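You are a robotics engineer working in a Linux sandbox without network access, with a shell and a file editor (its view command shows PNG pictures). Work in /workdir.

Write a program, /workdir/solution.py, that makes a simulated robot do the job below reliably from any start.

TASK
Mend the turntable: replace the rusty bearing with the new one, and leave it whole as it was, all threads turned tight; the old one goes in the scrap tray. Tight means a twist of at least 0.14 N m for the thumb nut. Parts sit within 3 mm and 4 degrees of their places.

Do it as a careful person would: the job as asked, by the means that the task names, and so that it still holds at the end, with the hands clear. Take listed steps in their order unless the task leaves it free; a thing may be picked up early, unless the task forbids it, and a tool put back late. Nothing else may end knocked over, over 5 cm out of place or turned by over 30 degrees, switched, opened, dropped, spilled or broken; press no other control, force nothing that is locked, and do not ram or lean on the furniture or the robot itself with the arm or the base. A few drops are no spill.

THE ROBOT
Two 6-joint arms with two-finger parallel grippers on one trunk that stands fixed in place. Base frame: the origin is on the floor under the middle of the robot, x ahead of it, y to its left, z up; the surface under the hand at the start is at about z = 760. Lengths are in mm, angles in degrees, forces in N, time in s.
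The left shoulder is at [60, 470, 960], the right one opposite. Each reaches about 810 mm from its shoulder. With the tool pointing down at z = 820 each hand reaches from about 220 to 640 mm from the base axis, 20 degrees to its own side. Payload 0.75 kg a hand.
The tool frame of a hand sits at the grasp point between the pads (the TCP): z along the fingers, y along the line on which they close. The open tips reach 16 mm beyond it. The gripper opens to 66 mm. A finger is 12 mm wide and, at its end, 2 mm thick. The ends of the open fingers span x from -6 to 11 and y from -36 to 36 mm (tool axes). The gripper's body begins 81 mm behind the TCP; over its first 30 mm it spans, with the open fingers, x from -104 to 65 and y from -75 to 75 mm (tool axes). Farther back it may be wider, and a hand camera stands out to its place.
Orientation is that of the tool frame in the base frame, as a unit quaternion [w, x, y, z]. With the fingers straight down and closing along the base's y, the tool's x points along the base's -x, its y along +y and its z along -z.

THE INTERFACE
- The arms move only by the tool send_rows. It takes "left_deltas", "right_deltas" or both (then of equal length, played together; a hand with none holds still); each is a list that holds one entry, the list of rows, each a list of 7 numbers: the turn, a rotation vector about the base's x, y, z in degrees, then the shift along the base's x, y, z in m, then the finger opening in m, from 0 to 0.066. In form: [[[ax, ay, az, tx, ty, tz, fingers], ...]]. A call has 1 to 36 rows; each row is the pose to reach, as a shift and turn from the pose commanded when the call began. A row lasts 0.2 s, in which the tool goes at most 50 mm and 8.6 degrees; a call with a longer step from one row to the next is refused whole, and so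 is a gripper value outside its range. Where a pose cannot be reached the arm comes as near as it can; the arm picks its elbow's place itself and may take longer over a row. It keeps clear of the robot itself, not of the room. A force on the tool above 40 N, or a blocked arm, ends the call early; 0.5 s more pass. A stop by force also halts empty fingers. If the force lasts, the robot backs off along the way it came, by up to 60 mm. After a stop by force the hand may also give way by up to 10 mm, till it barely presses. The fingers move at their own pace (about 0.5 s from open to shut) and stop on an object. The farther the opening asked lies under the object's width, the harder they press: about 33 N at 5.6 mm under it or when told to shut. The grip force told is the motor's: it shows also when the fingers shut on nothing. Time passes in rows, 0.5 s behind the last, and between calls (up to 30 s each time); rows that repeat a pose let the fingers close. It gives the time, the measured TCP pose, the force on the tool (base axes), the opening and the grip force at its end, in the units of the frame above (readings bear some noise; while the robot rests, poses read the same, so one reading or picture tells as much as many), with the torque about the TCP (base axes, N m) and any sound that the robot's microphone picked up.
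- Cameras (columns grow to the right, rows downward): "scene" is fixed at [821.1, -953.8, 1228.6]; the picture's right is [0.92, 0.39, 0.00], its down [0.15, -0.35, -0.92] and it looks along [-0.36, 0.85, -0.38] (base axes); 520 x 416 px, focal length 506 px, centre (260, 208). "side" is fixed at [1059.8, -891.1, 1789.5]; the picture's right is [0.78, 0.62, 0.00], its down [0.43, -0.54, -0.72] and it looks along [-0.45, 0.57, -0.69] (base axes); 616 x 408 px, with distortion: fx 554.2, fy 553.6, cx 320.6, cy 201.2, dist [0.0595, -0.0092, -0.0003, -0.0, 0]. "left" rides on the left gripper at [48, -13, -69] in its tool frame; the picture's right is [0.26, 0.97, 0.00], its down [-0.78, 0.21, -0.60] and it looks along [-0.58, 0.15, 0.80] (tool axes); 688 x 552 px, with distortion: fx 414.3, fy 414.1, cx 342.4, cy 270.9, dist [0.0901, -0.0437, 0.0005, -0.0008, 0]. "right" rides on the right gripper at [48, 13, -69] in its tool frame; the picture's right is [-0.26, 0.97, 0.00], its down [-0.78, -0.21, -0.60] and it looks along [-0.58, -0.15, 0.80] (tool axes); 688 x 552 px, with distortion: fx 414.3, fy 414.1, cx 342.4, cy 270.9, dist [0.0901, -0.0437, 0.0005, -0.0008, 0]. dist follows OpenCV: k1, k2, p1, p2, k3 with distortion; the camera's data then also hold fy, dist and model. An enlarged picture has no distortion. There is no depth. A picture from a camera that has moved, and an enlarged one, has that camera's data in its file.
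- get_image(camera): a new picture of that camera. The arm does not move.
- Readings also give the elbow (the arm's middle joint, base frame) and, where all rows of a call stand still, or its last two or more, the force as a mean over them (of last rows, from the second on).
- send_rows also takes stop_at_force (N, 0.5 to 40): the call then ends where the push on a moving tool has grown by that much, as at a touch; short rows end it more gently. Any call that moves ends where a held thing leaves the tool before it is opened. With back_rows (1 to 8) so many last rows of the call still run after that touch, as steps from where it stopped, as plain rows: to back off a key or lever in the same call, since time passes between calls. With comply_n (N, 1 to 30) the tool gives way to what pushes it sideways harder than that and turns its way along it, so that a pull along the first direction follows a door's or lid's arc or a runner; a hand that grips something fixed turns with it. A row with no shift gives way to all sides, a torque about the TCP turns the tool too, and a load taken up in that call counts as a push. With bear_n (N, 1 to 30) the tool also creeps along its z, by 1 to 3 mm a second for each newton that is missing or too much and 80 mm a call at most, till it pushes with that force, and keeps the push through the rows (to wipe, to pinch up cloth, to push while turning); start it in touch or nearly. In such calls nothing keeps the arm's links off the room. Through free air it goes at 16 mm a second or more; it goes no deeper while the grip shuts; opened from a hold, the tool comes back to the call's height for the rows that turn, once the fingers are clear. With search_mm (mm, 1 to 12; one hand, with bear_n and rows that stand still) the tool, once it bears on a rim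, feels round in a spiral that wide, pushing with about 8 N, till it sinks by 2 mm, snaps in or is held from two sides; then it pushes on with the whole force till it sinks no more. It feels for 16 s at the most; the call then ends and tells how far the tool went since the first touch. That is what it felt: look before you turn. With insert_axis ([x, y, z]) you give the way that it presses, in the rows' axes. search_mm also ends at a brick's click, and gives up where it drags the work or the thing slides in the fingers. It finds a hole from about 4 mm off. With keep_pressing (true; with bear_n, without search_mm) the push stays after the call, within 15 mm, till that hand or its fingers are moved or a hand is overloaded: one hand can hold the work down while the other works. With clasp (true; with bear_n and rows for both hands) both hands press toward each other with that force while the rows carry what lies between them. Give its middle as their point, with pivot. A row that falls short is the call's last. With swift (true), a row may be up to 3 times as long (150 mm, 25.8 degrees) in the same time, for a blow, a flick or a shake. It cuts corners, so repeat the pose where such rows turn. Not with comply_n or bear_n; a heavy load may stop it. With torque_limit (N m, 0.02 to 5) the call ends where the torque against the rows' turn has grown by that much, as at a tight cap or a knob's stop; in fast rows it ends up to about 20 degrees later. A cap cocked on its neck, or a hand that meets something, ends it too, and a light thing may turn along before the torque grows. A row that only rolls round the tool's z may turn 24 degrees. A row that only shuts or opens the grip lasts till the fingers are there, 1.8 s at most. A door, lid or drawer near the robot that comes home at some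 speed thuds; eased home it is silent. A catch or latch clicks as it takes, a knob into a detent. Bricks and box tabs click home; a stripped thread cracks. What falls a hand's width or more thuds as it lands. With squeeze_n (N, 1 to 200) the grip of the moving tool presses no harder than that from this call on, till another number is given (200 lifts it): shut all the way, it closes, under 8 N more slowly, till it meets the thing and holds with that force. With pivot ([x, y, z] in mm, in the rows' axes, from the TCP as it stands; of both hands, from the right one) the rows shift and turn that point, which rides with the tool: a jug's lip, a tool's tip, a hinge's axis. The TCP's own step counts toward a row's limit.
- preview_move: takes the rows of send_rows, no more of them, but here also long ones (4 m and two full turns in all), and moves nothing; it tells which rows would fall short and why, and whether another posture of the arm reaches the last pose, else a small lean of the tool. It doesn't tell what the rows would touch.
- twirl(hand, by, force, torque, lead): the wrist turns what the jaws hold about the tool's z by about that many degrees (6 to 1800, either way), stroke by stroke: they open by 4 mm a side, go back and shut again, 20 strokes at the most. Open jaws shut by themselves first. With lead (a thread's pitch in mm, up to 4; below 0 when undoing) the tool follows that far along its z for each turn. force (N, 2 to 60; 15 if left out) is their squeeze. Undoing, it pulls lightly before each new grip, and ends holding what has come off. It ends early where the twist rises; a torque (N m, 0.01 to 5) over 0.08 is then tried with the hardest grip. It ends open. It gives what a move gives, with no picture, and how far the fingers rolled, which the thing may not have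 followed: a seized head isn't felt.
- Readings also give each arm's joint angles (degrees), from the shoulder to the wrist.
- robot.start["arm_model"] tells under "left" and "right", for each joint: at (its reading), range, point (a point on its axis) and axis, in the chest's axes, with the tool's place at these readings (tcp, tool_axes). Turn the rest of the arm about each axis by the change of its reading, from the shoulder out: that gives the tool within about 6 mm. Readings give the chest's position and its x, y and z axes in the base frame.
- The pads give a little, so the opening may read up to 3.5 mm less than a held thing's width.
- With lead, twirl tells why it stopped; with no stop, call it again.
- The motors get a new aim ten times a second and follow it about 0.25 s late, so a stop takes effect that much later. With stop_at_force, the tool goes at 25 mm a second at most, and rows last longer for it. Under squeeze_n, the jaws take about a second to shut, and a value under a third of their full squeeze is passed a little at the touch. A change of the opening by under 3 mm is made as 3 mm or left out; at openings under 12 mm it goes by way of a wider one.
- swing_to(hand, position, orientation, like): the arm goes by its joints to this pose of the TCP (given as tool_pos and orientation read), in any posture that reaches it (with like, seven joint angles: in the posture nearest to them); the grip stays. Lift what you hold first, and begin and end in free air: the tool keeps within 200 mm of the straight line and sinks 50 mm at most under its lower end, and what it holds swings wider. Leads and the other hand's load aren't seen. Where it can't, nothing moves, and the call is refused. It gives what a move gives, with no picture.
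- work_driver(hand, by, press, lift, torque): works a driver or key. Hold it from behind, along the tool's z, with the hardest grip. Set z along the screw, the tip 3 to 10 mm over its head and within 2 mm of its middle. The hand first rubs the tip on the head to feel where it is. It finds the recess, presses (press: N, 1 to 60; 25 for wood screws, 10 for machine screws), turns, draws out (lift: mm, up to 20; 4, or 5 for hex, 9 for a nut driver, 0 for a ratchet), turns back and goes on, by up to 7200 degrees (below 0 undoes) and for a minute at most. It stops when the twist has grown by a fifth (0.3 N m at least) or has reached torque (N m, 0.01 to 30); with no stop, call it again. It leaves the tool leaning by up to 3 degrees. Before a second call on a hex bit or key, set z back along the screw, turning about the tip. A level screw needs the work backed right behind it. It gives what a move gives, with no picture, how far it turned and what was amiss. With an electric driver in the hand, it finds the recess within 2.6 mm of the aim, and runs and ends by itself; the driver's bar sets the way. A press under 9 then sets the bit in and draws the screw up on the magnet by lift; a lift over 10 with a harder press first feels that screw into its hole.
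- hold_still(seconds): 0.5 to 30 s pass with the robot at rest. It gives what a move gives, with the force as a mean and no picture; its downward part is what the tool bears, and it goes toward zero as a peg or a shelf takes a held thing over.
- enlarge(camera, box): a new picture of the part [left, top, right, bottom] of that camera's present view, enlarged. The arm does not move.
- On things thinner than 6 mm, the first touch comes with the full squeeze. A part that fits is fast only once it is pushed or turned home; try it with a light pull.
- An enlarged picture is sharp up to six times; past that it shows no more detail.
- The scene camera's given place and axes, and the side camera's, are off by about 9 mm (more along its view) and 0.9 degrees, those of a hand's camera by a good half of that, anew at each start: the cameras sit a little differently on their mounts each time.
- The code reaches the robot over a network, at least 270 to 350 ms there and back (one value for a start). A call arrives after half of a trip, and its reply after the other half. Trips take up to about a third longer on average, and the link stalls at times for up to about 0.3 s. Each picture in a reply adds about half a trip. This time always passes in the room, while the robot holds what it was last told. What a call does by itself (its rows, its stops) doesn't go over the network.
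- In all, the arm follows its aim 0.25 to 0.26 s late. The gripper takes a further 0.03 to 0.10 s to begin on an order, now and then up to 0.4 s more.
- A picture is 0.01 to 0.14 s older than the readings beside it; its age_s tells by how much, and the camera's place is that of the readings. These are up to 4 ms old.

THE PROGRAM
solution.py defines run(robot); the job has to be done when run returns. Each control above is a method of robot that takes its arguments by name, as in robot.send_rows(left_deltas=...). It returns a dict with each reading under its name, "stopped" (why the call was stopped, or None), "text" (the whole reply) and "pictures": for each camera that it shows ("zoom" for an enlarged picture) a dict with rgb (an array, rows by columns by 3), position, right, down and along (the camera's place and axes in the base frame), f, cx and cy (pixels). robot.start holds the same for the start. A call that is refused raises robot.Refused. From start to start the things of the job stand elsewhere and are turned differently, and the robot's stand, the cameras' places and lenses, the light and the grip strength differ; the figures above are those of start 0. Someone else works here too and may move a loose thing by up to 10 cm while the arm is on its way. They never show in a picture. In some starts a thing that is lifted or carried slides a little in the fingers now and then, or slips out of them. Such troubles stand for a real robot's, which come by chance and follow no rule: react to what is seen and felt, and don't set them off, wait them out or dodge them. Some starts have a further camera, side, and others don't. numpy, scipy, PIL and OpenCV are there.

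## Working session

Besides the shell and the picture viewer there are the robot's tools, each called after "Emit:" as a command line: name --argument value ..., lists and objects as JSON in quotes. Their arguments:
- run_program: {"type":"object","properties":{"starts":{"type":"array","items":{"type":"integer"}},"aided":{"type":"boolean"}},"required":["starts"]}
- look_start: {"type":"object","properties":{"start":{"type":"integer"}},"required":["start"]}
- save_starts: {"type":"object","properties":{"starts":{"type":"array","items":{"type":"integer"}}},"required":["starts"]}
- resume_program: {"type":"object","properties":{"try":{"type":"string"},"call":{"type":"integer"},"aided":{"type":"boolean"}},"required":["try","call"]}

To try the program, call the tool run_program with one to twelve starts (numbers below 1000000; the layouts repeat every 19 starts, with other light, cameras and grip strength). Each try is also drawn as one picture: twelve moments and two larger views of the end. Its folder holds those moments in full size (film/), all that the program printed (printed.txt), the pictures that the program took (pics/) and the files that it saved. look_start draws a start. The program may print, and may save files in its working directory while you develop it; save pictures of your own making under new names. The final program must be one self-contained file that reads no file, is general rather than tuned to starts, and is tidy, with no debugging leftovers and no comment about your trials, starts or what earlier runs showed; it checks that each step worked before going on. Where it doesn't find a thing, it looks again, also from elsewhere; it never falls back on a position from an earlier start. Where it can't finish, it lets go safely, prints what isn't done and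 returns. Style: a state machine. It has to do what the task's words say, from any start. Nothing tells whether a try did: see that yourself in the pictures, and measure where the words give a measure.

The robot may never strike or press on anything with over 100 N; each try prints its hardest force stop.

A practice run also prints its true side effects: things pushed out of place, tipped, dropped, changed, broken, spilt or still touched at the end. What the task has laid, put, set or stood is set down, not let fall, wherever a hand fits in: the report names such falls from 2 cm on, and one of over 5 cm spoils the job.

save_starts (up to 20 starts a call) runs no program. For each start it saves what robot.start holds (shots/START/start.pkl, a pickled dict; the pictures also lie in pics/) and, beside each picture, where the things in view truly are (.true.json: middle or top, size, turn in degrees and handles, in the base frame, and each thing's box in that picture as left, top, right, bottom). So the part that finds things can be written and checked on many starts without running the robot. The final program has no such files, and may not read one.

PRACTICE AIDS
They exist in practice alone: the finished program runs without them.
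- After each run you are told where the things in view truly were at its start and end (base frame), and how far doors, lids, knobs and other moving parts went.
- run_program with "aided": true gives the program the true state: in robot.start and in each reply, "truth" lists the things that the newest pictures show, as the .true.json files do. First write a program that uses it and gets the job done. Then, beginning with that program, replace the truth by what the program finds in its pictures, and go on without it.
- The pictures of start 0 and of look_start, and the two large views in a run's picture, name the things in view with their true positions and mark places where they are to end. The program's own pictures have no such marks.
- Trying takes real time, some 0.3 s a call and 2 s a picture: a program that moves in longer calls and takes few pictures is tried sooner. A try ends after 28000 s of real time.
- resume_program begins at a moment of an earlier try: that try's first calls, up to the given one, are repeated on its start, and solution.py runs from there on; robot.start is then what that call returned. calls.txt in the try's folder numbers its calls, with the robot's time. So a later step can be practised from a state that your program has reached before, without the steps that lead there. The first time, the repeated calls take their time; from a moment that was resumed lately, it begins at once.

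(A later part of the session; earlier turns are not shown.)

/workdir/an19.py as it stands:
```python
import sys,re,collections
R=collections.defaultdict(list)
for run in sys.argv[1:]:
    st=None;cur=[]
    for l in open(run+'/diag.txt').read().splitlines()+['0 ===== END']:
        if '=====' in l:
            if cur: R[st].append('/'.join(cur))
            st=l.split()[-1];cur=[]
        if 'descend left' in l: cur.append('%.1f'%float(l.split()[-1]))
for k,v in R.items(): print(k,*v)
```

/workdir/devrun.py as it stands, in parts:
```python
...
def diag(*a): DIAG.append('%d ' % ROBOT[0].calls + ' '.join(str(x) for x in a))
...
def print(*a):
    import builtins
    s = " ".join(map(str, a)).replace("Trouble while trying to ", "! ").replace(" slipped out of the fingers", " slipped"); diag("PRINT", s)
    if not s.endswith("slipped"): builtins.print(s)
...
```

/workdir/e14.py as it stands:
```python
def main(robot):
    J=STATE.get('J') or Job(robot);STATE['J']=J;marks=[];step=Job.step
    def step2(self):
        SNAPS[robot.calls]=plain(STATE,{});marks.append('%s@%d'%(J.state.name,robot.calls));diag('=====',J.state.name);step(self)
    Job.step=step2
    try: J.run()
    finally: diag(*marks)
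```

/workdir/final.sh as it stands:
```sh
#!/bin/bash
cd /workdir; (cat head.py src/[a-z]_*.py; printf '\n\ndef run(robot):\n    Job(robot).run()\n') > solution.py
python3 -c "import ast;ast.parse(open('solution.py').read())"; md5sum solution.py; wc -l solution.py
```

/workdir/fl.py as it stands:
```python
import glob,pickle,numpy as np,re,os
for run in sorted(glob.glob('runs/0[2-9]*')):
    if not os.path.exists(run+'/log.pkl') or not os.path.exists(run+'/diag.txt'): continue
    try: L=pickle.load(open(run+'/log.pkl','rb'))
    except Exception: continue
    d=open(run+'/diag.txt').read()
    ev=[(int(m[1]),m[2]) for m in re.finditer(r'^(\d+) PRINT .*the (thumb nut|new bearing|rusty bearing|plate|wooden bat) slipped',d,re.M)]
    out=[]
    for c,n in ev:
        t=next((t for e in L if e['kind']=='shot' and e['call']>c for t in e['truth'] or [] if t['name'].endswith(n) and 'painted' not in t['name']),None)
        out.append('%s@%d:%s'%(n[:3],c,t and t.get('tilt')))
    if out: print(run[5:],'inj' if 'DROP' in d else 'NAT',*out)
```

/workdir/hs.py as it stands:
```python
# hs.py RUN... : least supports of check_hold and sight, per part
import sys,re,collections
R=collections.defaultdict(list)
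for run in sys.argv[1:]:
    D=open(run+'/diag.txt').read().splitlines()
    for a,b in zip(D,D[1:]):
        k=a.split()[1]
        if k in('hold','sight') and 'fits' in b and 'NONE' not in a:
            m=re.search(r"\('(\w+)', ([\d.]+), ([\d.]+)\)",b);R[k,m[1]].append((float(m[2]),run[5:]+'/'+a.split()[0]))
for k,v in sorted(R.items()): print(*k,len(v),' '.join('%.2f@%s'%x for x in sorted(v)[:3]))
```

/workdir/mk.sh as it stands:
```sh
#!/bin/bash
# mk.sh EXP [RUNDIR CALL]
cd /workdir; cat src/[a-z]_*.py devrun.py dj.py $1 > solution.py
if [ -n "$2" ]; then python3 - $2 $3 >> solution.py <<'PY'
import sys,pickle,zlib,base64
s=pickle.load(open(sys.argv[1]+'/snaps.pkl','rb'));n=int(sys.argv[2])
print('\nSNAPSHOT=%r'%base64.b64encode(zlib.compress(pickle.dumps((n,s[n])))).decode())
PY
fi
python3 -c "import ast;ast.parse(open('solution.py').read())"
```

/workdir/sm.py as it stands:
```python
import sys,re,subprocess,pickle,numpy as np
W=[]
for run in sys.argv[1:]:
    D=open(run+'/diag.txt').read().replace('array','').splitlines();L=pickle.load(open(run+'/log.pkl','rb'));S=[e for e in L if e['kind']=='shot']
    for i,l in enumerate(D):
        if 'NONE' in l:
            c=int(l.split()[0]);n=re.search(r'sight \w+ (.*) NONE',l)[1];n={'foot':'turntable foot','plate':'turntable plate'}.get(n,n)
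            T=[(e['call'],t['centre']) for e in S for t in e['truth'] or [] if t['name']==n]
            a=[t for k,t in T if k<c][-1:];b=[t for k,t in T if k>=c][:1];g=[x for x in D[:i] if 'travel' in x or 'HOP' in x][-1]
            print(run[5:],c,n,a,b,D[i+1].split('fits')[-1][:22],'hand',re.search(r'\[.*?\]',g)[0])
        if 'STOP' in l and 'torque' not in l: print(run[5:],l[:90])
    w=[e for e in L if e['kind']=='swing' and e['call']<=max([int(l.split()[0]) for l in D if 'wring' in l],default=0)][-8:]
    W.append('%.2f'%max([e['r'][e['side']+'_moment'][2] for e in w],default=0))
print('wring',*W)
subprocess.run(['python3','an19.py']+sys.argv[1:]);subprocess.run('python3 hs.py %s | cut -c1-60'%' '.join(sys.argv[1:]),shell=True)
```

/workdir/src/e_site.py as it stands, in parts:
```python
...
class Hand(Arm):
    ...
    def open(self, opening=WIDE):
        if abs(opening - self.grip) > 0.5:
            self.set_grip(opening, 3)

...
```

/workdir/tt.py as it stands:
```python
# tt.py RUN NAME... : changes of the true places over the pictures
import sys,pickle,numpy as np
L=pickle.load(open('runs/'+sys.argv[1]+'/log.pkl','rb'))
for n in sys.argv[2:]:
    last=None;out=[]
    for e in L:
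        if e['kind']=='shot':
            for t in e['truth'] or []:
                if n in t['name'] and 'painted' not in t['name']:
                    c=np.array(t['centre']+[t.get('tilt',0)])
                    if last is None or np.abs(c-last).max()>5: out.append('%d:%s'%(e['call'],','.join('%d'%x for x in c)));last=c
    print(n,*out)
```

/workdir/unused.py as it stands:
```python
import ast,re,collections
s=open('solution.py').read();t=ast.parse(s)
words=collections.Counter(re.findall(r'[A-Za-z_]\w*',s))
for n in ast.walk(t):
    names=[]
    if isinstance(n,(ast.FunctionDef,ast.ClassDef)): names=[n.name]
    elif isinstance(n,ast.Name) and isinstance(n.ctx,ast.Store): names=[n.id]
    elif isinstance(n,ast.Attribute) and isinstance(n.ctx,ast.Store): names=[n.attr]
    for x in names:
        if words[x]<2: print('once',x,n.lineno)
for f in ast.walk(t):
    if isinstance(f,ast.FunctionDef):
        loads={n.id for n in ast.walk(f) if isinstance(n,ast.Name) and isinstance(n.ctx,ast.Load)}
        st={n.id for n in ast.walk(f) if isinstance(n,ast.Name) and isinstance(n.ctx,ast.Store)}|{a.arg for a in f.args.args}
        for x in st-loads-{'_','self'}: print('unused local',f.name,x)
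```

```bash
cd /workdir; cat solution.py; grep -v -E '>>|fits' runs/052_start105/diag.txt | sed 's/array//g' | awk '$1>=699 && $1<=736' | cut -c1-140
```

```text
def run(robot):
    robot.hold_still(seconds=1)
700  travel left [329.12 186.29 870.59] yaw -47 err [-2.52 -0.25 -0.14  0.1  -0.05 -0.12]
703  travel left [364.23  99.22 920.26] yaw -60 err [-0.98  0.95 -0.59  0.01 -0.05  0.06]
704 sight left plate [366.25  95.69 865.03] ax [ 0.01 -0.03] d [ -7.75 -14.31   0.03] true (([374., 110., 865.]), 0)
706  travel left [339.19 194.46 879.05] yaw -75 err [ 1.66 -1.48  2.4  -0.1  -0.39 -0.23]
707 sight left thumb nut [346.73 168.06 787.99] ax [-1.23  5.68] d [-7.27 -9.94 -2.01] true (([354., 178., 790.]), 16)
708  travel left [345.58 172.32 818.75] yaw -75 err [-1.97  1.58  0.51  0.03 -0.09 -0.25]
709 sight left thumb nut [346.61 167.07 786.39] ax [-3.06 11.86] d [ -7.39 -10.93  -3.61] true (([354., 178., 790.]), 16)
710   hop left [344.38 175.53 805.73] err [-0.2   0.24 -0.11  0.3  -0.12 -0.08] Fz 4.1
711   HOP left [344.85 173.72 797.18] err [-0.85  0.98 -0.46  0.33 -0.06  0.08] Fz 5.6
712   HOP left [345.1  172.73 792.54] err [-0.46  0.94  0.04  0.39 -0.14  0.11] Fz 6.7
714   HOP left [345.21 172.95 805.88] err [ 0.53 -0.52  1.35 -0.15 -0.2  -0.03] Fz -8.6
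715 hold thumb nut [-1.81  0.05 10.2 ] ax [-11.9   -0.37] world ax [-4.89 15.51] d [ -6.35 -10.95  -5.11] true (([354., 177., 805.]), 17) w 
715 took thumb nut left e31 lean 16 yaw -75 to [366.44  95.4  878.  ] -60
718  travel left [364.31  99.06 911.6 ] yaw -60 err [-0.81  0.   -0.75  0.25  0.16 -0.04]
719 hold thumb nut [-2.    0.1  10.51] ax [-12.04  -0.21] world ax [ 0.33 -0.17] d [ -7.25 -14.87  -1.7 ] true (([373., 110., 903.]), 1) w 2
720   hop left [364.1   99.26 903.85] err [-0.89 -0.34  0.23 -0.27  0.1   0.24] Fz 5.8
721   hop left [364.1   99.26 903.85] err [-0.95 -0.19 -0.96 -0.15  0.17  0.14] Fz 0.1
722   hop left [364.1   99.26 903.85] err [-0.58  0.02 -0.46  0.03  0.09  0.04] Fz -5.7
723   HOP left [364.1   99.26 899.39] err [-0.63  0.3   0.41 -0.01  0.06  0.18] Fz 5.5
724   HOP left [364.13  99.25 895.37] err [-0.45  0.59  0.3   0.08  0.01  0.16] Fz 4.5
725   HOP left [364.15  99.22 891.36] err [ 0.22  0.57  2.41 -0.12  0.03  0.29] Fz 13.6
726   HOP left [364.13  99.2  887.27] err [ 0.31  0.64  6.27 -0.35 -0.22  0.22] Fz 17.5
726 descend left -1.2790930402446747
729   HOP left [364.07  99.67 905.57] err [-0.23  0.01  0.94 -0.11 -0.04 -0.09] Fz -7.5
730   HOP left [364.07  99.67 917.32] err [-0.63  0.05  0.78 -0.08  0.04 -0.2 ] Fz -7.7
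731 sight left thumb nut [366.55  95.7  884.59] ax [-0.26  0.15] d [ -7.45 -14.3   -0.41] true (([374., 110., 885.]), 0)
733  travel left [365.26  97.28 938.69] yaw -51 err [-0.46  0.06 -0.89 -0.25 -0.06 -0.19]
735 sight left thumb nut [366.47  95.76 884.31] ax [-0.63  0.69] d [ -7.53 -14.24  -0.69] true (([374., 110., 885.]), 0)
735 ===== TIGHTEN
```

Emit:
resume_program --try "052_start105" --call 818 --aided true

```text
start 105: the program ran to its end; ended at 1138 s after 1 calls; force stops 0; side effects: whirler bearing was dropped, not set down; whirler plate was dropped, not set down; whirler nut was dropped, not set down; picture: runs/054_start105/film.png
truly, at the start (base frame, mm): turntable foot middle [374.0, 111.0, 824.0], turned -118.0 degrees; new bearing middle [341.0, -71.0, 776.0], turned 42.0 degrees; turntable plate middle [374.0, 111.0, 843.0], turned -118.0 degrees; wooden bat middle [374.0, 111.0, 867.0], turned -118.0 degrees; thumb nut middle [374.0, 111.0, 872.0], turned -118.0 degrees; rusty bearing middle [374.0, 111.0, 816.0], turned -118.0 degrees; whirler scrap top [473.0, -86.0, 774.0], turned -89.0 degrees; scrap tray middle [473.0, -86.0, 783.0], turned -89.0 degrees; repair board middle [409.0, 138.0, 778.0], turned -89.0 degrees; turntable leaflet middle [394.0, -446.0, 893.0], turned -89.0 degrees
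truly, at the end (base frame, mm): turntable foot middle [374.0, 110.0, 824.0], turned -118.0 degrees; new bearing middle [374.0, 109.0, 816.0], turned 43.0 degrees; turntable plate middle [374.0, 110.0, 843.0], turned -138.0 degrees; wooden bat middle [453.0, 358.0, 806.0], turned -118.0 degrees; thumb nut middle [374.0, 110.0, 872.0], turned -71.0 degrees; rusty bearing middle [470.0, -88.0, 780.0], turned -8.0 degrees; whirler scrap top [473.0, -86.0, 774.0], turned -89.0 degrees; repair board middle [409.0, 138.0, 778.0], turned -89.0 degrees; scrap tray middle [473.0, -86.0, 783.0], turned -89.0 degrees; painted plate middle [699.0, 83.0, 771.0], turned -90.0 degrees; turntable leaflet middle [394.0, -446.0, 893.0], turned -89.0 degrees; phone middle [659.0, 383.0, 765.0], turned -126.0 degrees
```

Emit:
resume_program --try "052_start105" --call 735 --aided true

```text
start 105: the program ran to its end; ended at 975 s after 1 calls; force stops 0; side effects: whirler nut was dropped, not set down; whirler plate was dropped, not set down; whirler bearing was dropped, not set down; picture: runs/055_start105/film.png
truly, at the start (base frame, mm): turntable foot middle [374.0, 111.0, 824.0], turned -118.0 degrees; new bearing middle [341.0, -71.0, 776.0], turned 42.0 degrees; turntable plate middle [374.0, 111.0, 843.0], turned -118.0 degrees; wooden bat middle [374.0, 111.0, 867.0], turned -118.0 degrees; thumb nut middle [374.0, 111.0, 872.0], turned -118.0 degrees; rusty bearing middle [374.0, 111.0, 816.0], turned -118.0 degrees; whirler scrap top [473.0, -86.0, 774.0], turned -89.0 degrees; scrap tray middle [473.0, -86.0, 783.0], turned -89.0 degrees; repair board middle [409.0, 138.0, 778.0], turned -89.0 degrees; turntable leaflet middle [394.0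, -446.0, 893.0], turned -89.0 degrees
truly, at the end (base frame, mm): turntable foot middle [374.0, 110.0, 824.0], turned -117.0 degrees; new bearing middle [374.0, 110.0, 816.0], turned 43.0 degrees; turntable plate middle [374.0, 110.0, 843.0], turned -138.0 degrees; wooden bat middle [453.0, 358.0, 806.0], turned -118.0 degrees; thumb nut middle [374.0, 110.0, 879.0], turned -54.0 degrees; rusty bearing middle [470.0, -88.0, 780.0], turned -8.0 degrees; whirler scrap top [473.0, -86.0, 774.0], turned -89.0 degrees; repair board middle [409.0, 138.0, 778.0], turned -89.0 degrees; scrap tray middle [473.0, -86.0, 783.0], turned -89.0 degrees; painted plate middle [699.0, 83.0, 771.0], turned -90.0 degrees; turntable leaflet middle [394.0, -446.0, 893.0], turned -89.0 degrees; phone middle [659.0, 383.0, 765.0], turned -126.0 degrees
```

```bash
cd /workdir; grep -E "PRINT|DROP|STOP" runs/044_start86/diag.txt | cut -c1-110; grep -E "nut height|wring|   foot" runs/052_start105/diag.txt | awk '$1>735' | cut -c1-70 | tr '\n' ';'
```

```text
62 PRINT DROP wooden [432. 278. 941.] @62
62 DROP wooden bat [431.82 277.71 941.15]
62 PRINT ! take the bat off: the wooden bat slipped
206 PRINT DROP plate [303. 396. 949.] @206
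206 DROP plate [303.47 395.99 948.66]
206 PRINT ! take the plate off: the plate slipped
345 PRINT DROP plate [328. 301. 953.] @345
345 DROP plate [327.87 301.02 952.52]
345 PRINT ! put the plate back: the plate slipped
506 STOP stopped in row 32 (left hand): the torque grew by the amount asked; the commanded pose is now the mea
538 PRINT DROP wooden [419. 191. 954.] @538
538 DROP wooden bat [418.72 190.52 954.13]
538 PRINT ! put the bat back: the wooden bat slipped
594 PRINT The turntable is mended, with a twist of 0.38 N m on its thumb nut.
747 nut height 6.27;747    foot [374.0, 110.0, 824.0] -117.0 nut yaw -54.0 w 37.9 gf 0.2;755 nut height 5.03;755    foot [374.0, 110.0, 824.0] -117.0 nut yaw -16.0 w 37.9 gf 0.1;767 nut height 4.10;767    foot [374.0, 110.0, 824.0] -117.0 nut yaw 21.0 w 38.4 gf 0.0;775 nut height 2.86;775    foot [374.0, 110.0, 824.0] -117.0 nut yaw 59.0 w 37.7 gf 0.0;782 nut height 1.89;782    foot [374.0, 110.0, 824.0] -117.0 nut yaw 102.0 w 38.4 gf 0.1;790 nut height 0.85;790    foot [374.0, 110.0, 824.0] -117.0 nut yaw 136.0 w 37.7 gf 0.0;798 wring 0.00;802 nut height -0.23;802    foot [374.0, 110.0, 824.0] -118.0 nut yaw 161.0 w 37.9 gf 0.2;813 wring 0.27;
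```

Emit:
resume_program --try "052_start105" --call 704 --aided true

```text
start 105: the program ran to its end; ended at 939 s after 1 calls; force stops 0; side effects: whirler plate was dropped, not set down; whirler nut was dropped, not set down; whirler bearing was dropped, not set down; picture: runs/056_start105/film.png
truly, at the start (base frame, mm): turntable foot middle [374.0, 111.0, 824.0], turned -118.0 degrees; new bearing middle [341.0, -71.0, 776.0], turned 42.0 degrees; turntable plate middle [374.0, 111.0, 843.0], turned -118.0 degrees; wooden bat middle [374.0, 111.0, 867.0], turned -118.0 degrees; thumb nut middle [374.0, 111.0, 872.0], turned -118.0 degrees; rusty bearing middle [374.0, 111.0, 816.0], turned -118.0 degrees; whirler scrap top [473.0, -86.0, 774.0], turned -89.0 degrees; scrap tray middle [473.0, -86.0, 783.0], turned -89.0 degrees; repair board middle [409.0, 138.0, 778.0], turned -89.0 degrees; turntable leaflet middle [394.0, -446.0, 893.0], turned -89.0 degrees
truly, at the end (base frame, mm): turntable foot middle [374.0, 110.0, 824.0], turned -117.0 degrees; new bearing middle [375.0, 110.0, 816.0], turned 43.0 degrees; turntable plate middle [374.0, 110.0, 843.0], turned -140.0 degrees; wooden bat middle [453.0, 358.0, 806.0], turned -118.0 degrees; thumb nut middle [354.0, 178.0, 780.0], turned -72.0 degrees; rusty bearing middle [470.0, -88.0, 780.0], turned -8.0 degrees; whirler scrap top [473.0, -86.0, 774.0], turned -89.0 degrees; repair board middle [409.0, 138.0, 778.0], turned -89.0 degrees; scrap tray middle [473.0, -86.0, 783.0], turned -89.0 degrees; painted plate middle [699.0, 83.0, 771.0], turned -90.0 degrees; turntable leaflet middle [394.0, -446.0, 893.0], turned -89.0 degrees; phone middle [659.0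, 383.0, 765.0], turned -126.0 degrees
```

```bash
cd /workdir; python3 tt.py 044_start86 bat "turntable plate" | cut -c1-500; for s in 87 88 89 90 91; do python3 tt.py 044_start$s bat foot | cut -c1-300; done
```

```text
bat 7:374,111,867,0 58:376,111,900,1 67:427,261,796,11 350:438,252,795,10 534:441,252,808,10 543:433,237,781,0 560:436,237,795,0 564:374,109,905,0 580:375,109,867,0
turntable plate 7:374,111,843,0 202:374,110,910,0 211:310,385,792,0 341:311,384,806,0 350:323,340,792,0 367:324,340,805,0 371:374,109,914,1 394:374,110,843,0
bat 7:321,14,867,0 62:323,13,901,1 71:321,15,867,0 86:323,14,897,2 90:409,249,835,0 100:409,247,806,0 612:411,248,821,0 621:342,89,839,53 650:340,88,854,53 654:307,13,902,1 670:308,13,867,0
foot 7:321,14,824,0 577:309,15,824,0
bat 7:395,131,867,0 59:395,132,899,0 63:410,324,838,0 72:410,324,806,0 571:411,324,820,0 580:410,325,806,0 596:412,325,820,0 600:395,131,906,1 615:396,131,867,0
foot 7:395,131,824,0
bat 7:394,60,867,0 59:395,57,899,0 68:415,141,837,52 82:416,148,834,47 210:415,144,807,20 219:437,178,797,8
foot 7:394,60,824,0
bat 7:396,140,867,0 60:398,139,901,1 69:506,414,806,0 569:508,414,820,0 577:507,414,806,0 593:508,414,820,0 597:398,138,905,0 612:397,138,867,0
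foot 7:396,140,824,0
bat 7:322,88,867,0 60:324,88,900,1 70:401,313,806,0 555:403,313,819,0 564:395,291,806,0 580:396,292,819,0 584:322,88,904,0 600:323,87,867,0
foot 7:322,88,824,0
```

```bash
cd /workdir; ./final.sh; python3 unused.py; awk 'length>120' solution.py; python3 sm.py runs/048_* runs/050_* runs/051_* runs/052_* | head -8 | cut -c1-200; ./mk.sh e14.py; cp -r src tmp/src_057
```

```text
6707f69921c2dc7b4b2e8b68f85fff95  solution.py
1714 solution.py
once __mul__ 119
once survey 1546
once bat_off 1564
once nut_off 1583
once plate_off 1589
once new_on 1600
once plate_on 1604
once nut_on 1608
once bat_on 1638
unused local find_board row
NUT_OFF -0.9 0.4
PLATE_OFF -0.0 -0.2
OLD_OFF -0.9/-1.8 1.7
NEW_ON 0.2/-0.1 -0.2
PLATE_ON 2.3/2.5/2.2/2.3/-0.3 -0.4/-0.3/-0.6
NUT_ON -7.5/-5.3 -0.1/-5.0/-5.5 0.1/-6.2/-7.2 -0.5/-6.9/-6.4 -0.0/-5.9/-7.8 -0.6/-8.0/-7.8 0.2/-7.6/-6.1 0.0/-7.8/-6.4/-0.3 -1.0 -0.1/-5.9/-6.8 -0.9/0.2/-3.4/-5.3/-0.1 -1.3
BAT_ON -1.3 -0.9 -1.9
BAT_OFF 0.3
Exception ignored on flushing sys.stdout:
BrokenPipeError: [Errno 32] Broken pipe
```

Emit:
run_program --starts '[106,107,108,109,110,111,112,113,114,122,124,131]' --aided true

```text
start 106: the program ran to its end; ended at 777 s after 552 calls; force stops 0; side effects: none; picture: runs/057_start106/film.png
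truly, at the start (base frame, mm): turntable foot middle [321.0, 14.0, 824.0], turned -53.0 degrees; new bearing middle [449.0, -39.0, 776.0], turned 47.0 degrees; turntable plate middle [321.0, 14.0, 843.0], turned -53.0 degrees; wooden bat middle [321.0, 14.0, 867.0], turned -53.0 degrees; thumb nut middle [321.0, 14.0, 872.0], turned -53.0 degrees; rusty bearing middle [321.0, 14.0, 816.0], turned -53.0 degrees; whirler scrap top [339.0, -159.0, 774.0], turned -21.0 degrees; scrap tray middle [339.0, -159.0, 783.0], turned -21.0 degrees; repair board middle [360.0, 27.0, 778.0], turned -91.0 degrees
truly, at the end (base frame, mm): turntable foot middle [322.0, 13.0, 824.0], turned -53.0 degrees; new bearing middle [322.0, 12.0, 816.0], turned 62.0 degrees; turntable plate middle [322.0, 13.0, 843.0], turned -52.0 degrees; wooden bat middle [322.0, 13.0, 867.0], turned -53.0 degrees; thumb nut middle [322.0, 13.0, 872.0], turned -78.0 degrees; rusty bearing middle [339.0, -159.0, 780.0], turned -84.0 degrees; whirler scrap top [340.0, -159.0, 774.0], turned -21.0 degrees; scrap tray middle [340.0, -159.0, 783.0], turned -21.0 degrees; turntable leaflet middle [332.0, -560.0, 893.0], turned -90.0 degrees; repair board middle [360.0, 27.0, 778.0], turned -91.0 degrees
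The turntable is mended, with a twist of 0.23 N m on its thumb nut.

start 107: the program ran to its end; ended at 884 s after 587 calls; force stops 0; side effects: none; picture: runs/057_start107/film.png
truly, at the start (base frame, mm): turntable foot middle [395.0, 131.0, 824.0], turned -109.0 degrees; new bearing middle [260.0, -119.0, 776.0], turned 35.0 degrees; turntable plate middle [395.0, 131.0, 843.0], turned -109.0 degrees; wooden bat middle [395.0, 131.0, 867.0], turned -109.0 degrees; thumb nut middle [395.0, 131.0, 872.0], turned -109.0 degrees; rusty bearing middle [395.0, 131.0, 816.0], turned -109.0 degrees; whirler scrap top [417.0, -120.0, 774.0], turned -90.0 degrees; repair board middle [359.0, 105.0, 778.0], turned -90.0 degrees; scrap tray middle [417.0, -120.0, 783.0], turned -90.0 degrees; phone middle [609.0, 333.0, 765.0], turned -126.0 degrees; painted plate middle [649.0, 32.0, 771.0], turned -90.0 degrees; palette middle [749.0, 192.0, 766.0], turned -52.0 degrees
truly, at the end (base frame, mm): turntable foot middle [395.0, 131.0, 824.0], turned -109.0 degrees; new bearing middle [396.0, 130.0, 816.0], turned 48.0 degrees; turntable plate middle [395.0, 130.0, 843.0], turned -99.0 degrees; wooden bat middle [396.0, 130.0, 867.0], turned -109.0 degrees; thumb nut middle [395.0, 131.0, 872.0], turned -85.0 degrees; rusty bearing middle [416.0, -120.0, 780.0], turned -122.0 degrees; whirler scrap top [418.0, -120.0, 774.0], turned -90.0 degrees; turntable leaflet middle [345.0, -497.0, 893.0], turned -93.0 degrees; repair board middle [359.0, 105.0, 778.0], turned -90.0 degrees; scrap tray middle [418.0, -120.0, 783.0], turned -90.0 degrees
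The turntable is mended, with a twist of 0.24 N m on its thumb nut.

start 108: the program ran to its end; ended at 814 s after 553 calls; force stops 0; side effects: none; picture: runs/057_start108/film.png
truly, at the start (base frame, mm): turntable foot middle [394.0, 60.0, 824.0], turned -93.0 degrees; new bearing middle [357.0, -68.0, 776.0], turned -37.0 degrees; turntable plate middle [394.0, 60.0, 843.0], turned -93.0 degrees; wooden bat middle [394.0, 60.0, 867.0], turned -93.0 degrees; thumb nut middle [394.0, 60.0, 872.0], turned -93.0 degrees; rusty bearing middle [394.0, 60.0, 816.0], turned -93.0 degrees; whirler scrap top [473.0, -148.0, 774.0], turned -88.0 degrees; scrap tray middle [473.0, -148.0, 783.0], turned -88.0 degrees; repair board middle [407.0, 76.0, 778.0], turned -88.0 degrees; painted plate middle [699.0, -18.0, 771.0], turned -90.0 degrees
truly, at the end (base frame, mm): turntable foot middle [395.0, 59.0, 824.0], turned -93.0 degrees; new bearing middle [395.0, 59.0, 816.0], turned -36.0 degrees; turntable plate middle [395.0, 59.0, 843.0], turned -91.0 degrees; wooden bat middle [396.0, 58.0, 867.0], turned -94.0 degrees; thumb nut middle [395.0, 59.0, 872.0], turned -119.0 degrees; rusty bearing middle [469.0, -144.0, 780.0], turned -78.0 degrees; whirler scrap top [473.0, -148.0, 774.0], turned -88.0 degrees; turntable leaflet middle [364.0, -547.0, 893.0], turned -89.0 degrees; repair board middle [407.0, 75.0, 778.0], turned -88.0 degrees
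The turntable is mended, with a twist of 0.26 N m on its thumb nut.

start 109: the program ran to its end; ended at 923 s after 658 calls; force stops 0; side effects: none; picture: runs/057_start109/film.png
truly, at the start (base frame, mm): turntable foot middle [396.0, 140.0, 824.0], turned -122.0 degrees; new bearing middle [428.0, -28.0, 776.0], turned 178.0 degrees; turntable plate middle [396.0, 140.0, 843.0], turned -122.0 degrees; wooden bat middle [396.0, 140.0, 867.0], turned -122.0 degrees; thumb nut middle [396.0, 140.0, 872.0], turned -122.0 degrees; rusty bearing middle [396.0, 140.0, 816.0], turned -122.0 degrees; whirler scrap top [522.0, -35.0, 774.0], turned -89.0 degrees; repair board middle [460.0, 189.0, 778.0], turned -89.0 degrees; scrap tray middle [522.0, -35.0, 783.0], turned -89.0 degrees; turntable leaflet middle [448.0, -365.0, 893.0], turned -94.0 degrees
truly, at the end (base frame, mm): turntable foot middle [396.0, 139.0, 824.0], turned -122.0 degrees; new bearing middle [396.0, 139.0, 816.0], turned -167.0 degrees; turntable plate middle [396.0, 139.0, 843.0], turned -130.0 degrees; wooden bat middle [396.0, 139.0, 867.0], turned -123.0 degrees; thumb nut middle [396.0, 139.0, 872.0], turned 157.0 degrees; rusty bearing middle [522.0, -33.0, 780.0], turned -166.0 degrees; whirler scrap top [522.0, -35.0, 774.0], turned -89.0 degrees; turntable leaflet middle [448.0, -365.0, 893.0], turned -94.0 degrees
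The turntable is mended, with a twist of 0.24 N m on its thumb nut.

start 110: the program ran to its end; ended at 772 s after 547 calls; force stops 1, the hardest at 52 N; side effects: none; picture: runs/057_start110/film.png
truly, at the start (base frame, mm): turntable foot middle [322.0, 88.0, 824.0], turned -129.0 degrees; new bearing middle [277.0, -77.0, 776.0], turned -90.0 degrees; turntable plate middle [322.0, 88.0, 843.0], turned -129.0 degrees; wooden bat middle [322.0, 88.0, 867.0], turned -129.0 degrees; thumb nut middle [322.0, 88.0, 872.0], turned -129.0 degrees; rusty bearing middle [322.0, 88.0, 816.0], turned -129.0 degrees; whirler scrap top [375.0, -103.0, 774.0], turned 171.0 degrees; scrap tray middle [375.0, -103.0, 783.0], turned 171.0 degrees; repair board middle [353.0, 92.0, 778.0], turned -90.0 degrees
truly, at the end (base frame, mm): turntable foot middle [322.0, 88.0, 824.0], turned -130.0 degrees; new bearing middle [323.0, 87.0, 816.0], turned -91.0 degrees; turntable plate middle [322.0, 87.0, 843.0], turned -129.0 degrees; wooden bat middle [323.0, 87.0, 867.0], turned -130.0 degrees; thumb nut middle [322.0, 88.0, 872.0], turned -100.0 degrees; rusty bearing middle [376.0, -102.0, 780.0], turned -176.0 degrees; whirler scrap top [375.0, -103.0, 774.0], turned 171.0 degrees; turntable leaflet middle [353.0, -454.0, 893.0], turned -91.0 degrees; scrap tray middle [375.0, -103.0, 783.0], turned 171.0 degrees; repair board middle [353.0, 92.0, 778.0], turned -90.0 degrees
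! take the thumb nut off: the left arm was stopped: stopped (left hand): the force on the tool passed its limit at 52 N (the readings are from after the stop); the commanded pose is now the measured one
The turntable is mended, with a twist of 0.24 N m on its thumb nut.

start 111: the program ran to its end; ended at 742 s after 518 calls; force stops 0; side effects: none; picture: runs/057_start111/film.png
truly, at the start (base frame, mm): turntable foot middle [391.0, 140.0, 824.0], turned -69.0 degrees; new bearing middle [327.0, 17.0, 776.0], turned 32.0 degrees; turntable plate middle [391.0, 140.0, 843.0], turned -69.0 degrees; wooden bat middle [391.0, 140.0, 867.0], turned -69.0 degrees; thumb nut middle [391.0, 140.0, 872.0], turned -69.0 degrees; rusty bearing middle [391.0, 140.0, 816.0], turned -69.0 degrees; whirler scrap top [414.0, -100.0, 774.0], turned -78.0 degrees; scrap tray middle [414.0, -100.0, 783.0], turned -78.0 degrees; repair board middle [419.0, 133.0, 778.0], turned -90.0 degrees; turntable leaflet middle [382.0, -424.0, 893.0], turned -89.0 degrees; painted plate middle [699.0, 83.0, 771.0], turned -90.0 degrees
truly, at the end (base frame, mm): turntable foot middle [391.0, 139.0, 824.0], turned -69.0 degrees; new bearing middle [391.0, 139.0, 816.0], turned 30.0 degrees; turntable plate middle [391.0, 138.0, 843.0], turned -70.0 degrees; wooden bat middle [391.0, 138.0, 867.0], turned -67.0 degrees; thumb nut middle [391.0, 139.0, 872.0], turned -58.0 degrees; rusty bearing middle [414.0, -102.0, 780.0], turned 170.0 degrees; whirler scrap top [415.0, -100.0, 774.0], turned -78.0 degrees; turntable leaflet middle [382.0, -424.0, 893.0], turned -89.0 degrees; scrap tray middle [415.0, -100.0, 783.0], turned -78.0 degrees; repair board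 middle [419.0, 132.0, 778.0], turned -90.0 degrees
The turntable is mended, with a twist of 0.26 N m on its thumb nut.

start 112: the program ran to its end; ended at 815 s after 562 calls; force stops 0; side effects: none; picture: runs/057_start112/film.png
truly, at the start (base frame, mm): turntable foot middle [460.0, 113.0, 824.0], turned -63.0 degrees; new bearing middle [473.0, -48.0, 776.0], turned 171.0 degrees; turntable plate middle [460.0, 113.0, 843.0], turned -63.0 degrees; wooden bat middle [460.0, 113.0, 867.0], turned -63.0 degrees; thumb nut middle [460.0, 113.0, 872.0], turned -63.0 degrees; rusty bearing middle [460.0, 113.0, 816.0], turned -63.0 degrees; whirler scrap top [472.0, -199.0, 774.0], turned 163.0 degrees; scrap tray middle [472.0, -199.0, 783.0], turned 163.0 degrees; repair board middle [508.0, 61.0, 778.0], turned -90.0 degrees
truly, at the end (base frame, mm): turntable foot middle [460.0, 113.0, 824.0], turned -63.0 degrees; new bearing middle [460.0, 112.0, 816.0], turned 171.0 degrees; turntable plate middle [460.0, 113.0, 843.0], turned -64.0 degrees; wooden bat middle [461.0, 112.0, 867.0], turned -63.0 degrees; thumb nut middle [460.0, 113.0, 872.0], turned -83.0 degrees; rusty bearing middle [471.0, -197.0, 780.0], turned 178.0 degrees; whirler scrap top [472.0, -199.0, 774.0], turned 163.0 degrees; scrap tray middle [472.0, -199.0, 783.0], turned 163.0 degrees
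The turntable is mended, with a twist of 0.24 N m on its thumb nut.

start 113: the program ran to its end; ended at 743 s after 531 calls; force stops 0; side effects: none; picture: runs/057_start113/film.png
truly, at the start (base frame, mm): turntable foot middle [388.0, 110.0, 824.0], turned -68.0 degrees; new bearing middle [362.0, -85.0, 776.0], turned 141.0 degrees; turntable plate middle [388.0, 110.0, 843.0], turned -68.0 degrees; wooden bat middle [388.0, 110.0, 867.0], turned -68.0 degrees; thumb nut middle [388.0, 110.0, 872.0], turned -68.0 degrees; rusty bearing middle [388.0, 110.0, 816.0], turned -68.0 degrees; whirler scrap top [482.0, -65.0, 774.0], turned -88.0 degrees; scrap tray middle [482.0, -65.0, 783.0], turned -88.0 degrees; repair board middle [413.0, 158.0, 778.0], turned -88.0 degrees; turntable leaflet middle [386.0, -430.0, 893.0], turned -87.0 degrees
truly, at the end (base frame, mm): turntable foot middle [388.0, 110.0, 824.0], turned -68.0 degrees; new bearing middle [389.0, 109.0, 816.0], turned 138.0 degrees; turntable plate middle [389.0, 110.0, 843.0], turned -62.0 degrees; wooden bat middle [389.0, 110.0, 867.0], turned -67.0 degrees; thumb nut middle [388.0, 110.0, 872.0], turned -30.0 degrees; rusty bearing middle [482.0, -65.0, 780.0], turned -62.0 degrees; whirler scrap top [483.0, -64.0, 774.0], turned -88.0 degrees; turntable leaflet middle [386.0, -430.0, 893.0], turned -87.0 degrees; repair board middle [413.0, 157.0, 778.0], turned -88.0 degrees
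The turntable is mended, with a twist of 0.24 N m on its thumb nut.

start 114: the program ran to its end; ended at 831 s after 552 calls; force stops 0; side effects: none; picture: runs/057_start114/film.png
truly, at the start (base frame, mm): turntable foot middle [419.0, 77.0, 824.0], turned -111.0 degrees; new bearing middle [366.0, -64.0, 776.0], turned -105.0 degrees; turntable plate middle [419.0, 77.0, 843.0], turned -111.0 degrees; wooden bat middle [419.0, 77.0, 867.0], turned -111.0 degrees; thumb nut middle [419.0, 77.0, 872.0], turned -111.0 degrees; rusty bearing middle [419.0, 77.0, 816.0], turned -111.0 degrees; whirler scrap top [462.0, -91.0, 774.0], turned -92.0 degrees; scrap tray middle [462.0, -91.0, 783.0], turned -92.0 degrees; repair board middle [410.0, 136.0, 778.0], turned -92.0 degrees; turntable leaflet middle [379.0, -419.0, 893.0], turned -88.0 degrees
truly, at the end (base frame, mm): turntable foot middle [419.0, 76.0, 824.0], turned -111.0 degrees; new bearing middle [419.0, 76.0, 816.0], turned -134.0 degrees; turntable plate middle [419.0, 76.0, 843.0], turned -114.0 degrees; wooden bat middle [418.0, 76.0, 867.0], turned -115.0 degrees; thumb nut middle [419.0, 76.0, 872.0], turned -110.0 degrees; rusty bearing middle [461.0, -91.0, 780.0], turned -138.0 degrees; whirler scrap top [463.0, -90.0, 774.0], turned -92.0 degrees; turntable leaflet middle [379.0, -419.0, 893.0], turned -88.0 degrees; repair board middle [410.0, 136.0, 778.0], turned -92.0 degrees
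The turntable is mended, with a twist of 0.24 N m on its thumb nut.

start 122: the program ran to its end; ended at 801 s after 548 calls; force stops 0; side effects: none; picture: runs/057_start122/film.png
truly, at the start (base frame, mm): turntable foot middle [434.0, 73.0, 824.0], turned -108.0 degrees; new bearing middle [374.0, -150.0, 776.0], turned -100.0 degrees; turntable plate middle [434.0, 73.0, 843.0], turned -108.0 degrees; wooden bat middle [434.0, 73.0, 867.0], turned -108.0 degrees; thumb nut middle [434.0, 73.0, 872.0], turned -108.0 degrees; rusty bearing middle [434.0, 73.0, 816.0], turned -108.0 degrees; whirler scrap top [462.0, -177.0, 774.0], turned -90.0 degrees; scrap tray middle [462.0, -177.0, 783.0], turned -90.0 degrees; repair board middle [401.0, 47.0, 778.0], turned -90.0 degrees
truly, at the end (base frame, mm): turntable foot middle [434.0, 72.0, 824.0], turned -109.0 degrees; new bearing middle [435.0, 72.0, 816.0], turned -103.0 degrees; turntable plate middle [435.0, 72.0, 843.0], turned -110.0 degrees; wooden bat middle [435.0, 72.0, 867.0], turned -109.0 degrees; thumb nut middle [434.0, 72.0, 872.0], turned -99.0 degrees; rusty bearing middle [463.0, -177.0, 780.0], turned -108.0 degrees; whirler scrap top [463.0, -177.0, 774.0], turned -90.0 degrees; turntable leaflet middle [374.0, -554.0, 893.0], turned -89.0 degrees; scrap tray middle [463.0, -177.0, 783.0], turned -90.0 degrees
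The turntable is mended, with a twist of 0.24 N m on its thumb nut.

start 124: the program ran to its end; ended at 771 s after 540 calls; force stops 0; side effects: none; picture: runs/057_start124/film.png
truly, at the start (base frame, mm): turntable foot middle [374.0, 111.0, 824.0], turned -118.0 degrees; new bearing middle [341.0, -71.0, 776.0], turned 42.0 degrees; turntable plate middle [374.0, 111.0, 843.0], turned -118.0 degrees; wooden bat middle [374.0, 111.0, 867.0], turned -118.0 degrees; thumb nut middle [374.0, 111.0, 872.0], turned -118.0 degrees; rusty bearing middle [374.0, 111.0, 816.0], turned -118.0 degrees; whirler scrap top [473.0, -86.0, 774.0], turned -89.0 degrees; scrap tray middle [473.0, -86.0, 783.0], turned -89.0 degrees; repair board middle [409.0, 138.0, 778.0], turned -89.0 degrees; turntable leaflet middle [394.0, -446.0, 893.0], turned -89.0 degrees; braided cord middle [683.0, -260.0, 766.0]
truly, at the end (base frame, mm): turntable foot middle [374.0, 110.0, 824.0], turned -118.0 degrees; new bearing middle [374.0, 110.0, 816.0], turned 42.0 degrees; turntable plate middle [374.0, 110.0, 843.0], turned -119.0 degrees; wooden bat middle [374.0, 109.0, 867.0], turned -118.0 degrees; thumb nut middle [374.0, 110.0, 872.0], turned -155.0 degrees; rusty bearing middle [468.0, -86.0, 780.0], turned -117.0 degrees; whirler scrap top [473.0, -86.0, 774.0], turned -89.0 degrees; turntable leaflet middle [394.0, -446.0, 893.0], turned -89.0 degrees; repair board middle [409.0, 138.0, 778.0], turned -89.0 degrees
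The turntable is mended, with a twist of 0.23 N m on its thumb nut.

start 131: the program ran to its end; ended at 887 s after 619 calls; force stops 0; side effects: none; picture: runs/057_start131/film.png
truly, at the start (base frame, mm): turntable foot middle [460.0, 113.0, 824.0], turned -63.0 degrees; new bearing middle [473.0, -48.0, 776.0], turned 171.0 degrees; turntable plate middle [460.0, 113.0, 843.0], turned -63.0 degrees; wooden bat middle [460.0, 113.0, 867.0], turned -63.0 degrees; thumb nut middle [460.0, 113.0, 872.0], turned -63.0 degrees; rusty bearing middle [460.0, 113.0, 816.0], turned -63.0 degrees; whirler scrap top [472.0, -199.0, 774.0], turned 163.0 degrees; scrap tray middle [472.0, -199.0, 783.0], turned 163.0 degrees; repair board middle [508.0, 61.0, 778.0], turned -90.0 degrees
truly, at the end (base frame, mm): turntable foot middle [460.0, 113.0, 824.0], turned -63.0 degrees; new bearing middle [461.0, 112.0, 816.0], turned -154.0 degrees; turntable plate middle [461.0, 112.0, 843.0], turned -59.0 degrees; wooden bat middle [460.0, 112.0, 867.0], turned -66.0 degrees; thumb nut middle [460.0, 113.0, 872.0], turned -63.0 degrees; rusty bearing middle [474.0, -197.0, 780.0], turned 178.0 degrees; whirler scrap top [472.0, -199.0, 774.0], turned 163.0 degrees; scrap tray middle [472.0, -199.0, 783.0], turned 163.0 degrees
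The turntable is mended, with a twist of 0.25 N m on its thumb nut.
```

```bash
cd /workdir; python3 sm.py runs/057_* 2>&1 | cut -c1-190 | grep -v -E '^(hold|sight)'; python3 fl.py | grep 057; tail -1 runs/057_start110/diag.txt; awk '/===== NUT_OFF/{f=1} f' runs/057_start110/diag.txt | grep -v -E 'fits' | sed 's/array//g' | head -42 | cut -c1-150
```

```text
BAT_OFF 1.5 0.3 -0.9 -1.4 -2.2 0.4 -0.2 -1.9 0.3 -0.0 0.3 -0.5
NUT_OFF 1.2 -0.8 -1.0 -0.8 -0.2 -0.4 -0.2 -1.3 0.9 -0.0 0.1 0.4
PLATE_OFF 0.3 0.5 0.1 -0.8 -0.7 0.7 -0.2 -0.4 0.6 0.0 0.2 -0.5
OLD_OFF -2.2/-0.3 -0.7/-1.2 0.1/-2.3 -0.8/-2.4 -0.4/-0.8 -1.4/-0.4 -1.1/-0.2 -0.7/-2.2 -1.2/0.7 -0.9/-0.8 -0.5/1.5 -0.6/0.8
NEW_ON 53.4/0.0 0.5 0.6 0.1 0.1 0.3 0.1 0.1 0.7 0.3/-0.1 0.2 0.3
PLATE_ON -0.3 -0.4 -0.3 0.2 -0.3 -0.2 -0.5 -1.3 -0.5 0.0 -0.2 -0.6
NUT_ON -0.1 -0.3 -0.3 -1.2 -0.3 -0.1 -0.8 -0.5 -0.4 -0.1 0.1 -0.3
BAT_ON -0.8 -1.0 -2.7 -1.6 -1.2 -2.4 -1.6 -1.0 -0.7 -0.7 -0.8 -1.7
057_start107 365 STOP stopped in row 5 (left hand): the held thing left the tool; the commanded pose is
057_start109 358 STOP stopped in row 5 (left hand): the held thing left the tool; the commanded pose is
057_start109 390 STOP stopped in row 4 (left hand): the held thing left the tool; the commanded pose is
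057_start131 394 STOP stopped in row 5 (left hand): the held thing left the tool; the commanded pose is
wring 0.31 0.30 0.32 0.32 0.32 0.32 0.32 0.31 0.30 0.34 0.31 0.36
057_start107 NAT pla@342:0 pla@365:38
057_start109 NAT thu@175:0 new@358:0 new@390:0
057_start131 NAT new@319:0 pla@394:0
547 SURVEY@0 BAT_OFF@44 UNSCREW@74 NUT_OFF@158 NUT_OFF@179 PLATE_OFF@195 OLD_OFF@233 NEW_ON@291 PLATE_ON@342 NUT_ON@387 TIGHTEN@416 BAT_ON@497 CHECK@538
158 ===== NUT_OFF
159  travel left [325.02 100.41 982.64] yaw -45 err [ 0.38  1.61  0.36 -0.06  0.   -0.03]
160 sight left thumb nut [326.23 100.29 884.98] ax [0.07 0.06] d [ 4.23 12.29 -0.02] true (([322.,  88., 885.]), 0)
161  travel left [326.23 100.29 914.98] yaw -45 err [-0.88  0.47  2.14  0.05  0.08  0.08]
162 sight left thumb nut [325.95  99.76 885.57] ax [-0.48  0.43] d [ 3.95 11.76  0.57] true (([322.,  88., 885.]), 0)
163   hop left [325.95  99.76 905.57] err [ 0.22 -0.2   0.46  0.01  0.05 -0.02] Fz 5.3
164   HOP left [325.95  99.76 896.82] err [ 0.11 -0.43  0.43 -0.05  0.12 -0.17] Fz 4.6
165   HOP left [325.95  99.76 892.07] err [ 0.13  0.21  0.1  -0.08  0.11 -0.21] Fz 5.1
167   HOP left [325.82 100.23 904.19] err [-0.35  0.24 -1.37  0.15  0.12 -0.02] Fz -8.1
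168 lifts False
169   HOP left [325.47  99.89 906.6 ] err [ 0.04  0.65 -0.55  0.09  0.01  0.01] Fz -9.4
170 hold thumb nut [0.47 0.05 5.73] ax [ 0.24 -0.57] world ax [-0.06 -0.47] d [ 4.31 12.32  0.75] true (([321.,  88., 900.]), 0) w 26.8
170 took thumb nut left e2 lean 0 yaw -45 to [236.91 361.92 782.  ] -45
172  travel left [237.25 361.58 817.73] yaw -45 err [ 0.58 -2.05 -0.46 -0.07  0.23  0.  ]
173 hold thumb nut [0.54 0.01 5.61] ax [ 0.34 -0.05] world ax [0.55 0.48] d [-5.23  9.46 -0.73] true (([243., 350., 812.]), 0) w 26.8
174  travel left [237.31 361.51 799.61] yaw -45 err [ 0.95  0.92 -0.43  0.07  0.16 -0.19]
175   hop left [237.31 361.51 794.61] err [0.63 0.19 0.56 0.   0.12 0.11] Fz 5.2
176   HOP left [237.31 361.51 791.16] err [ 0.29 -0.34  0.01  0.06  0.31 -0.12] Fz 5.8
177   HOP left [237.3  361.52 787.16] err [ 0.58 -0.66  0.54  0.    0.31 -0.22] Fz 10.0
178   HOP left [237.27 361.55 783.14] err [ 0.7  -1.11  2.78  0.05 -0.22 -0.24] Fz 24.3
179    >> stops so far: 1, the hardest at 52 N
179    >> stopped (left hand): the force on the tool passed its limit at 52 N (the readings are from after the stop); the commanded pose is now the me
179   HOP left [237.25 361.59 779.03] err [ 0.73 -1.15  6.77 -0.09 -0.28 -0.17] Fz 7.2
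179 PRINT ! take the thumb nut off: the left arm was stopped: stopped (left hand): the force on the tool passed its limit at 52 N (the readings are fr
179 ===== NUT_OFF
180    >> stops so far: 1, the hardest at 52 N
181    >> stops so far: 1, the hardest at 52 N
181   HOP left [237.89 360.41 796.85] err [ 1.   -0.04 -0.59  0.08 -0.18  0.14] Fz -12.5
182    >> stops so far: 1, the hardest at 52 N
182   HOP left [237.89 360.41 807.61] err [ 0.82 -0.36  0.31  0.1  -0.31  0.18] Fz -11.3
183    >> stops so far: 1, the hardest at 52 N
183  travel left [237.3  361.5  817.61] yaw -45 err [ 0.63 -1.07 -1.03 -0.04 -0.15  0.11]
184 hold thumb nut [0.96 0.1  4.09] ax [0.36 0.61] world ax [0.41 0.45] d [-4.42  9.76 -0.52] true (([242., 351., 814.]), 0) w 26.8
185    >> stops so far: 1, the hardest at 52 N
185  travel left [237.49 361.12 798.08] yaw -45 err [ 0.42 -0.53  0.4   0.03 -0.11 -0.02]
186    >> stops so far: 1, the hardest at 52 N
186   hop left [237.49 361.12 793.08] err [ 1.37 -0.78  0.25 -0.03 -0.14  0.06] Fz 6.4
187    >> stops so far: 1, the hardest at 52 N
187   hop left [237.49 361.12 793.08] err [ 1.29 -0.37  0.38  0.03 -0.22  0.08] Fz -8.7
188    >> stops so far: 1, the hardest at 52 N
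188   HOP left [237.49 361.12 789.46] err [ 0.78 -0.5   0.64 -0.05 -0.19  0.14] Fz 7.2
189    >> stops so far: 1, the hardest at 52 N
```

```bash
cd /workdir && cat > an27.py <<'EOF'
import sys,re,numpy as np
free=[];last=[];prev=[]
for run in sys.argv[1:]:
    H=[]
    for l in open(run+'/diag.txt'):
        m=re.match(r'(\d+)\s+HOP (\w+) \[(.*?)\] err \[(.*?)\] Fz (\S+)',l)
        if m:
            z=float(m[3].split()[2]);e=float(m[4].split()[2])
            if H and not 2<H[-1][0]-z<6.5: H=[]
            H.append((z,z+e,float(m[5]),run[5:],m[1]))
        elif 'descend left' in l and H:
            end=H[-1][1];free+=[(h[2],h[3],h[4],round(h[1]-end,1)) for h in H if h[1]>end+2.5];last.append((H[-1][2],H[-1][3],H[-1][4]))
            prev+=[(h[2],round(h[1]-end,1)) for h in H[:-1] if h[2]>13];H=[]
        elif '>>' not in l: H=[]
f=np.array([x[0] for x in free]);print(len(f),np.percentile(f,[50,90,99,99.9,100]));print(sorted(free)[-8:])
print(len(last),np.percentile([x[0] for x in last],[10,50,90,99,100]));print(sorted(last)[-5:]);print(len(prev),np.percentile([x[1] for x in prev],[50,90,100]))
EOF
python3 an27.py runs/057_* runs/047_* runs/036_*; python3 tt.py 057_start107 "turntable plate" | cut -c1-300
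```

```text
1543 [3.2    5.3    6.358  7.6664 8.9   ]
[(6.8, '047_start94', '342', 53.4), (6.8, '057_start110', '325', 19.9), (7.1, '036_start48', '325', 53.7), (7.2, '036_start69', '188', 4.7), (7.2, '057_start110', '188', 4.2), (7.3, '057_start124', '311', 53.4), (8.1, '036_start66', '302', 53.4), (8.9, '057_start107', '304', 54.8)]
349 [ 5.62  11.9   18.26  25.652 31.3  ]
[(25.6, '047_start98', '175'), (25.7, '047_start96', '197'), (27.9, '036_start63', '181'), (30.4, '036_start64', '178'), (31.3, '057_start110', '190')]
22 [0.95 1.78 1.9 ]
turntable plate 7:395,131,843,0 202:394,132,910,0 206:261,226,822,0 216:259,225,792,0 364:261,225,805,0 370:286,226,800,38 393:285,225,811,39 397:395,130,913,0 421:396,130,843,0
```

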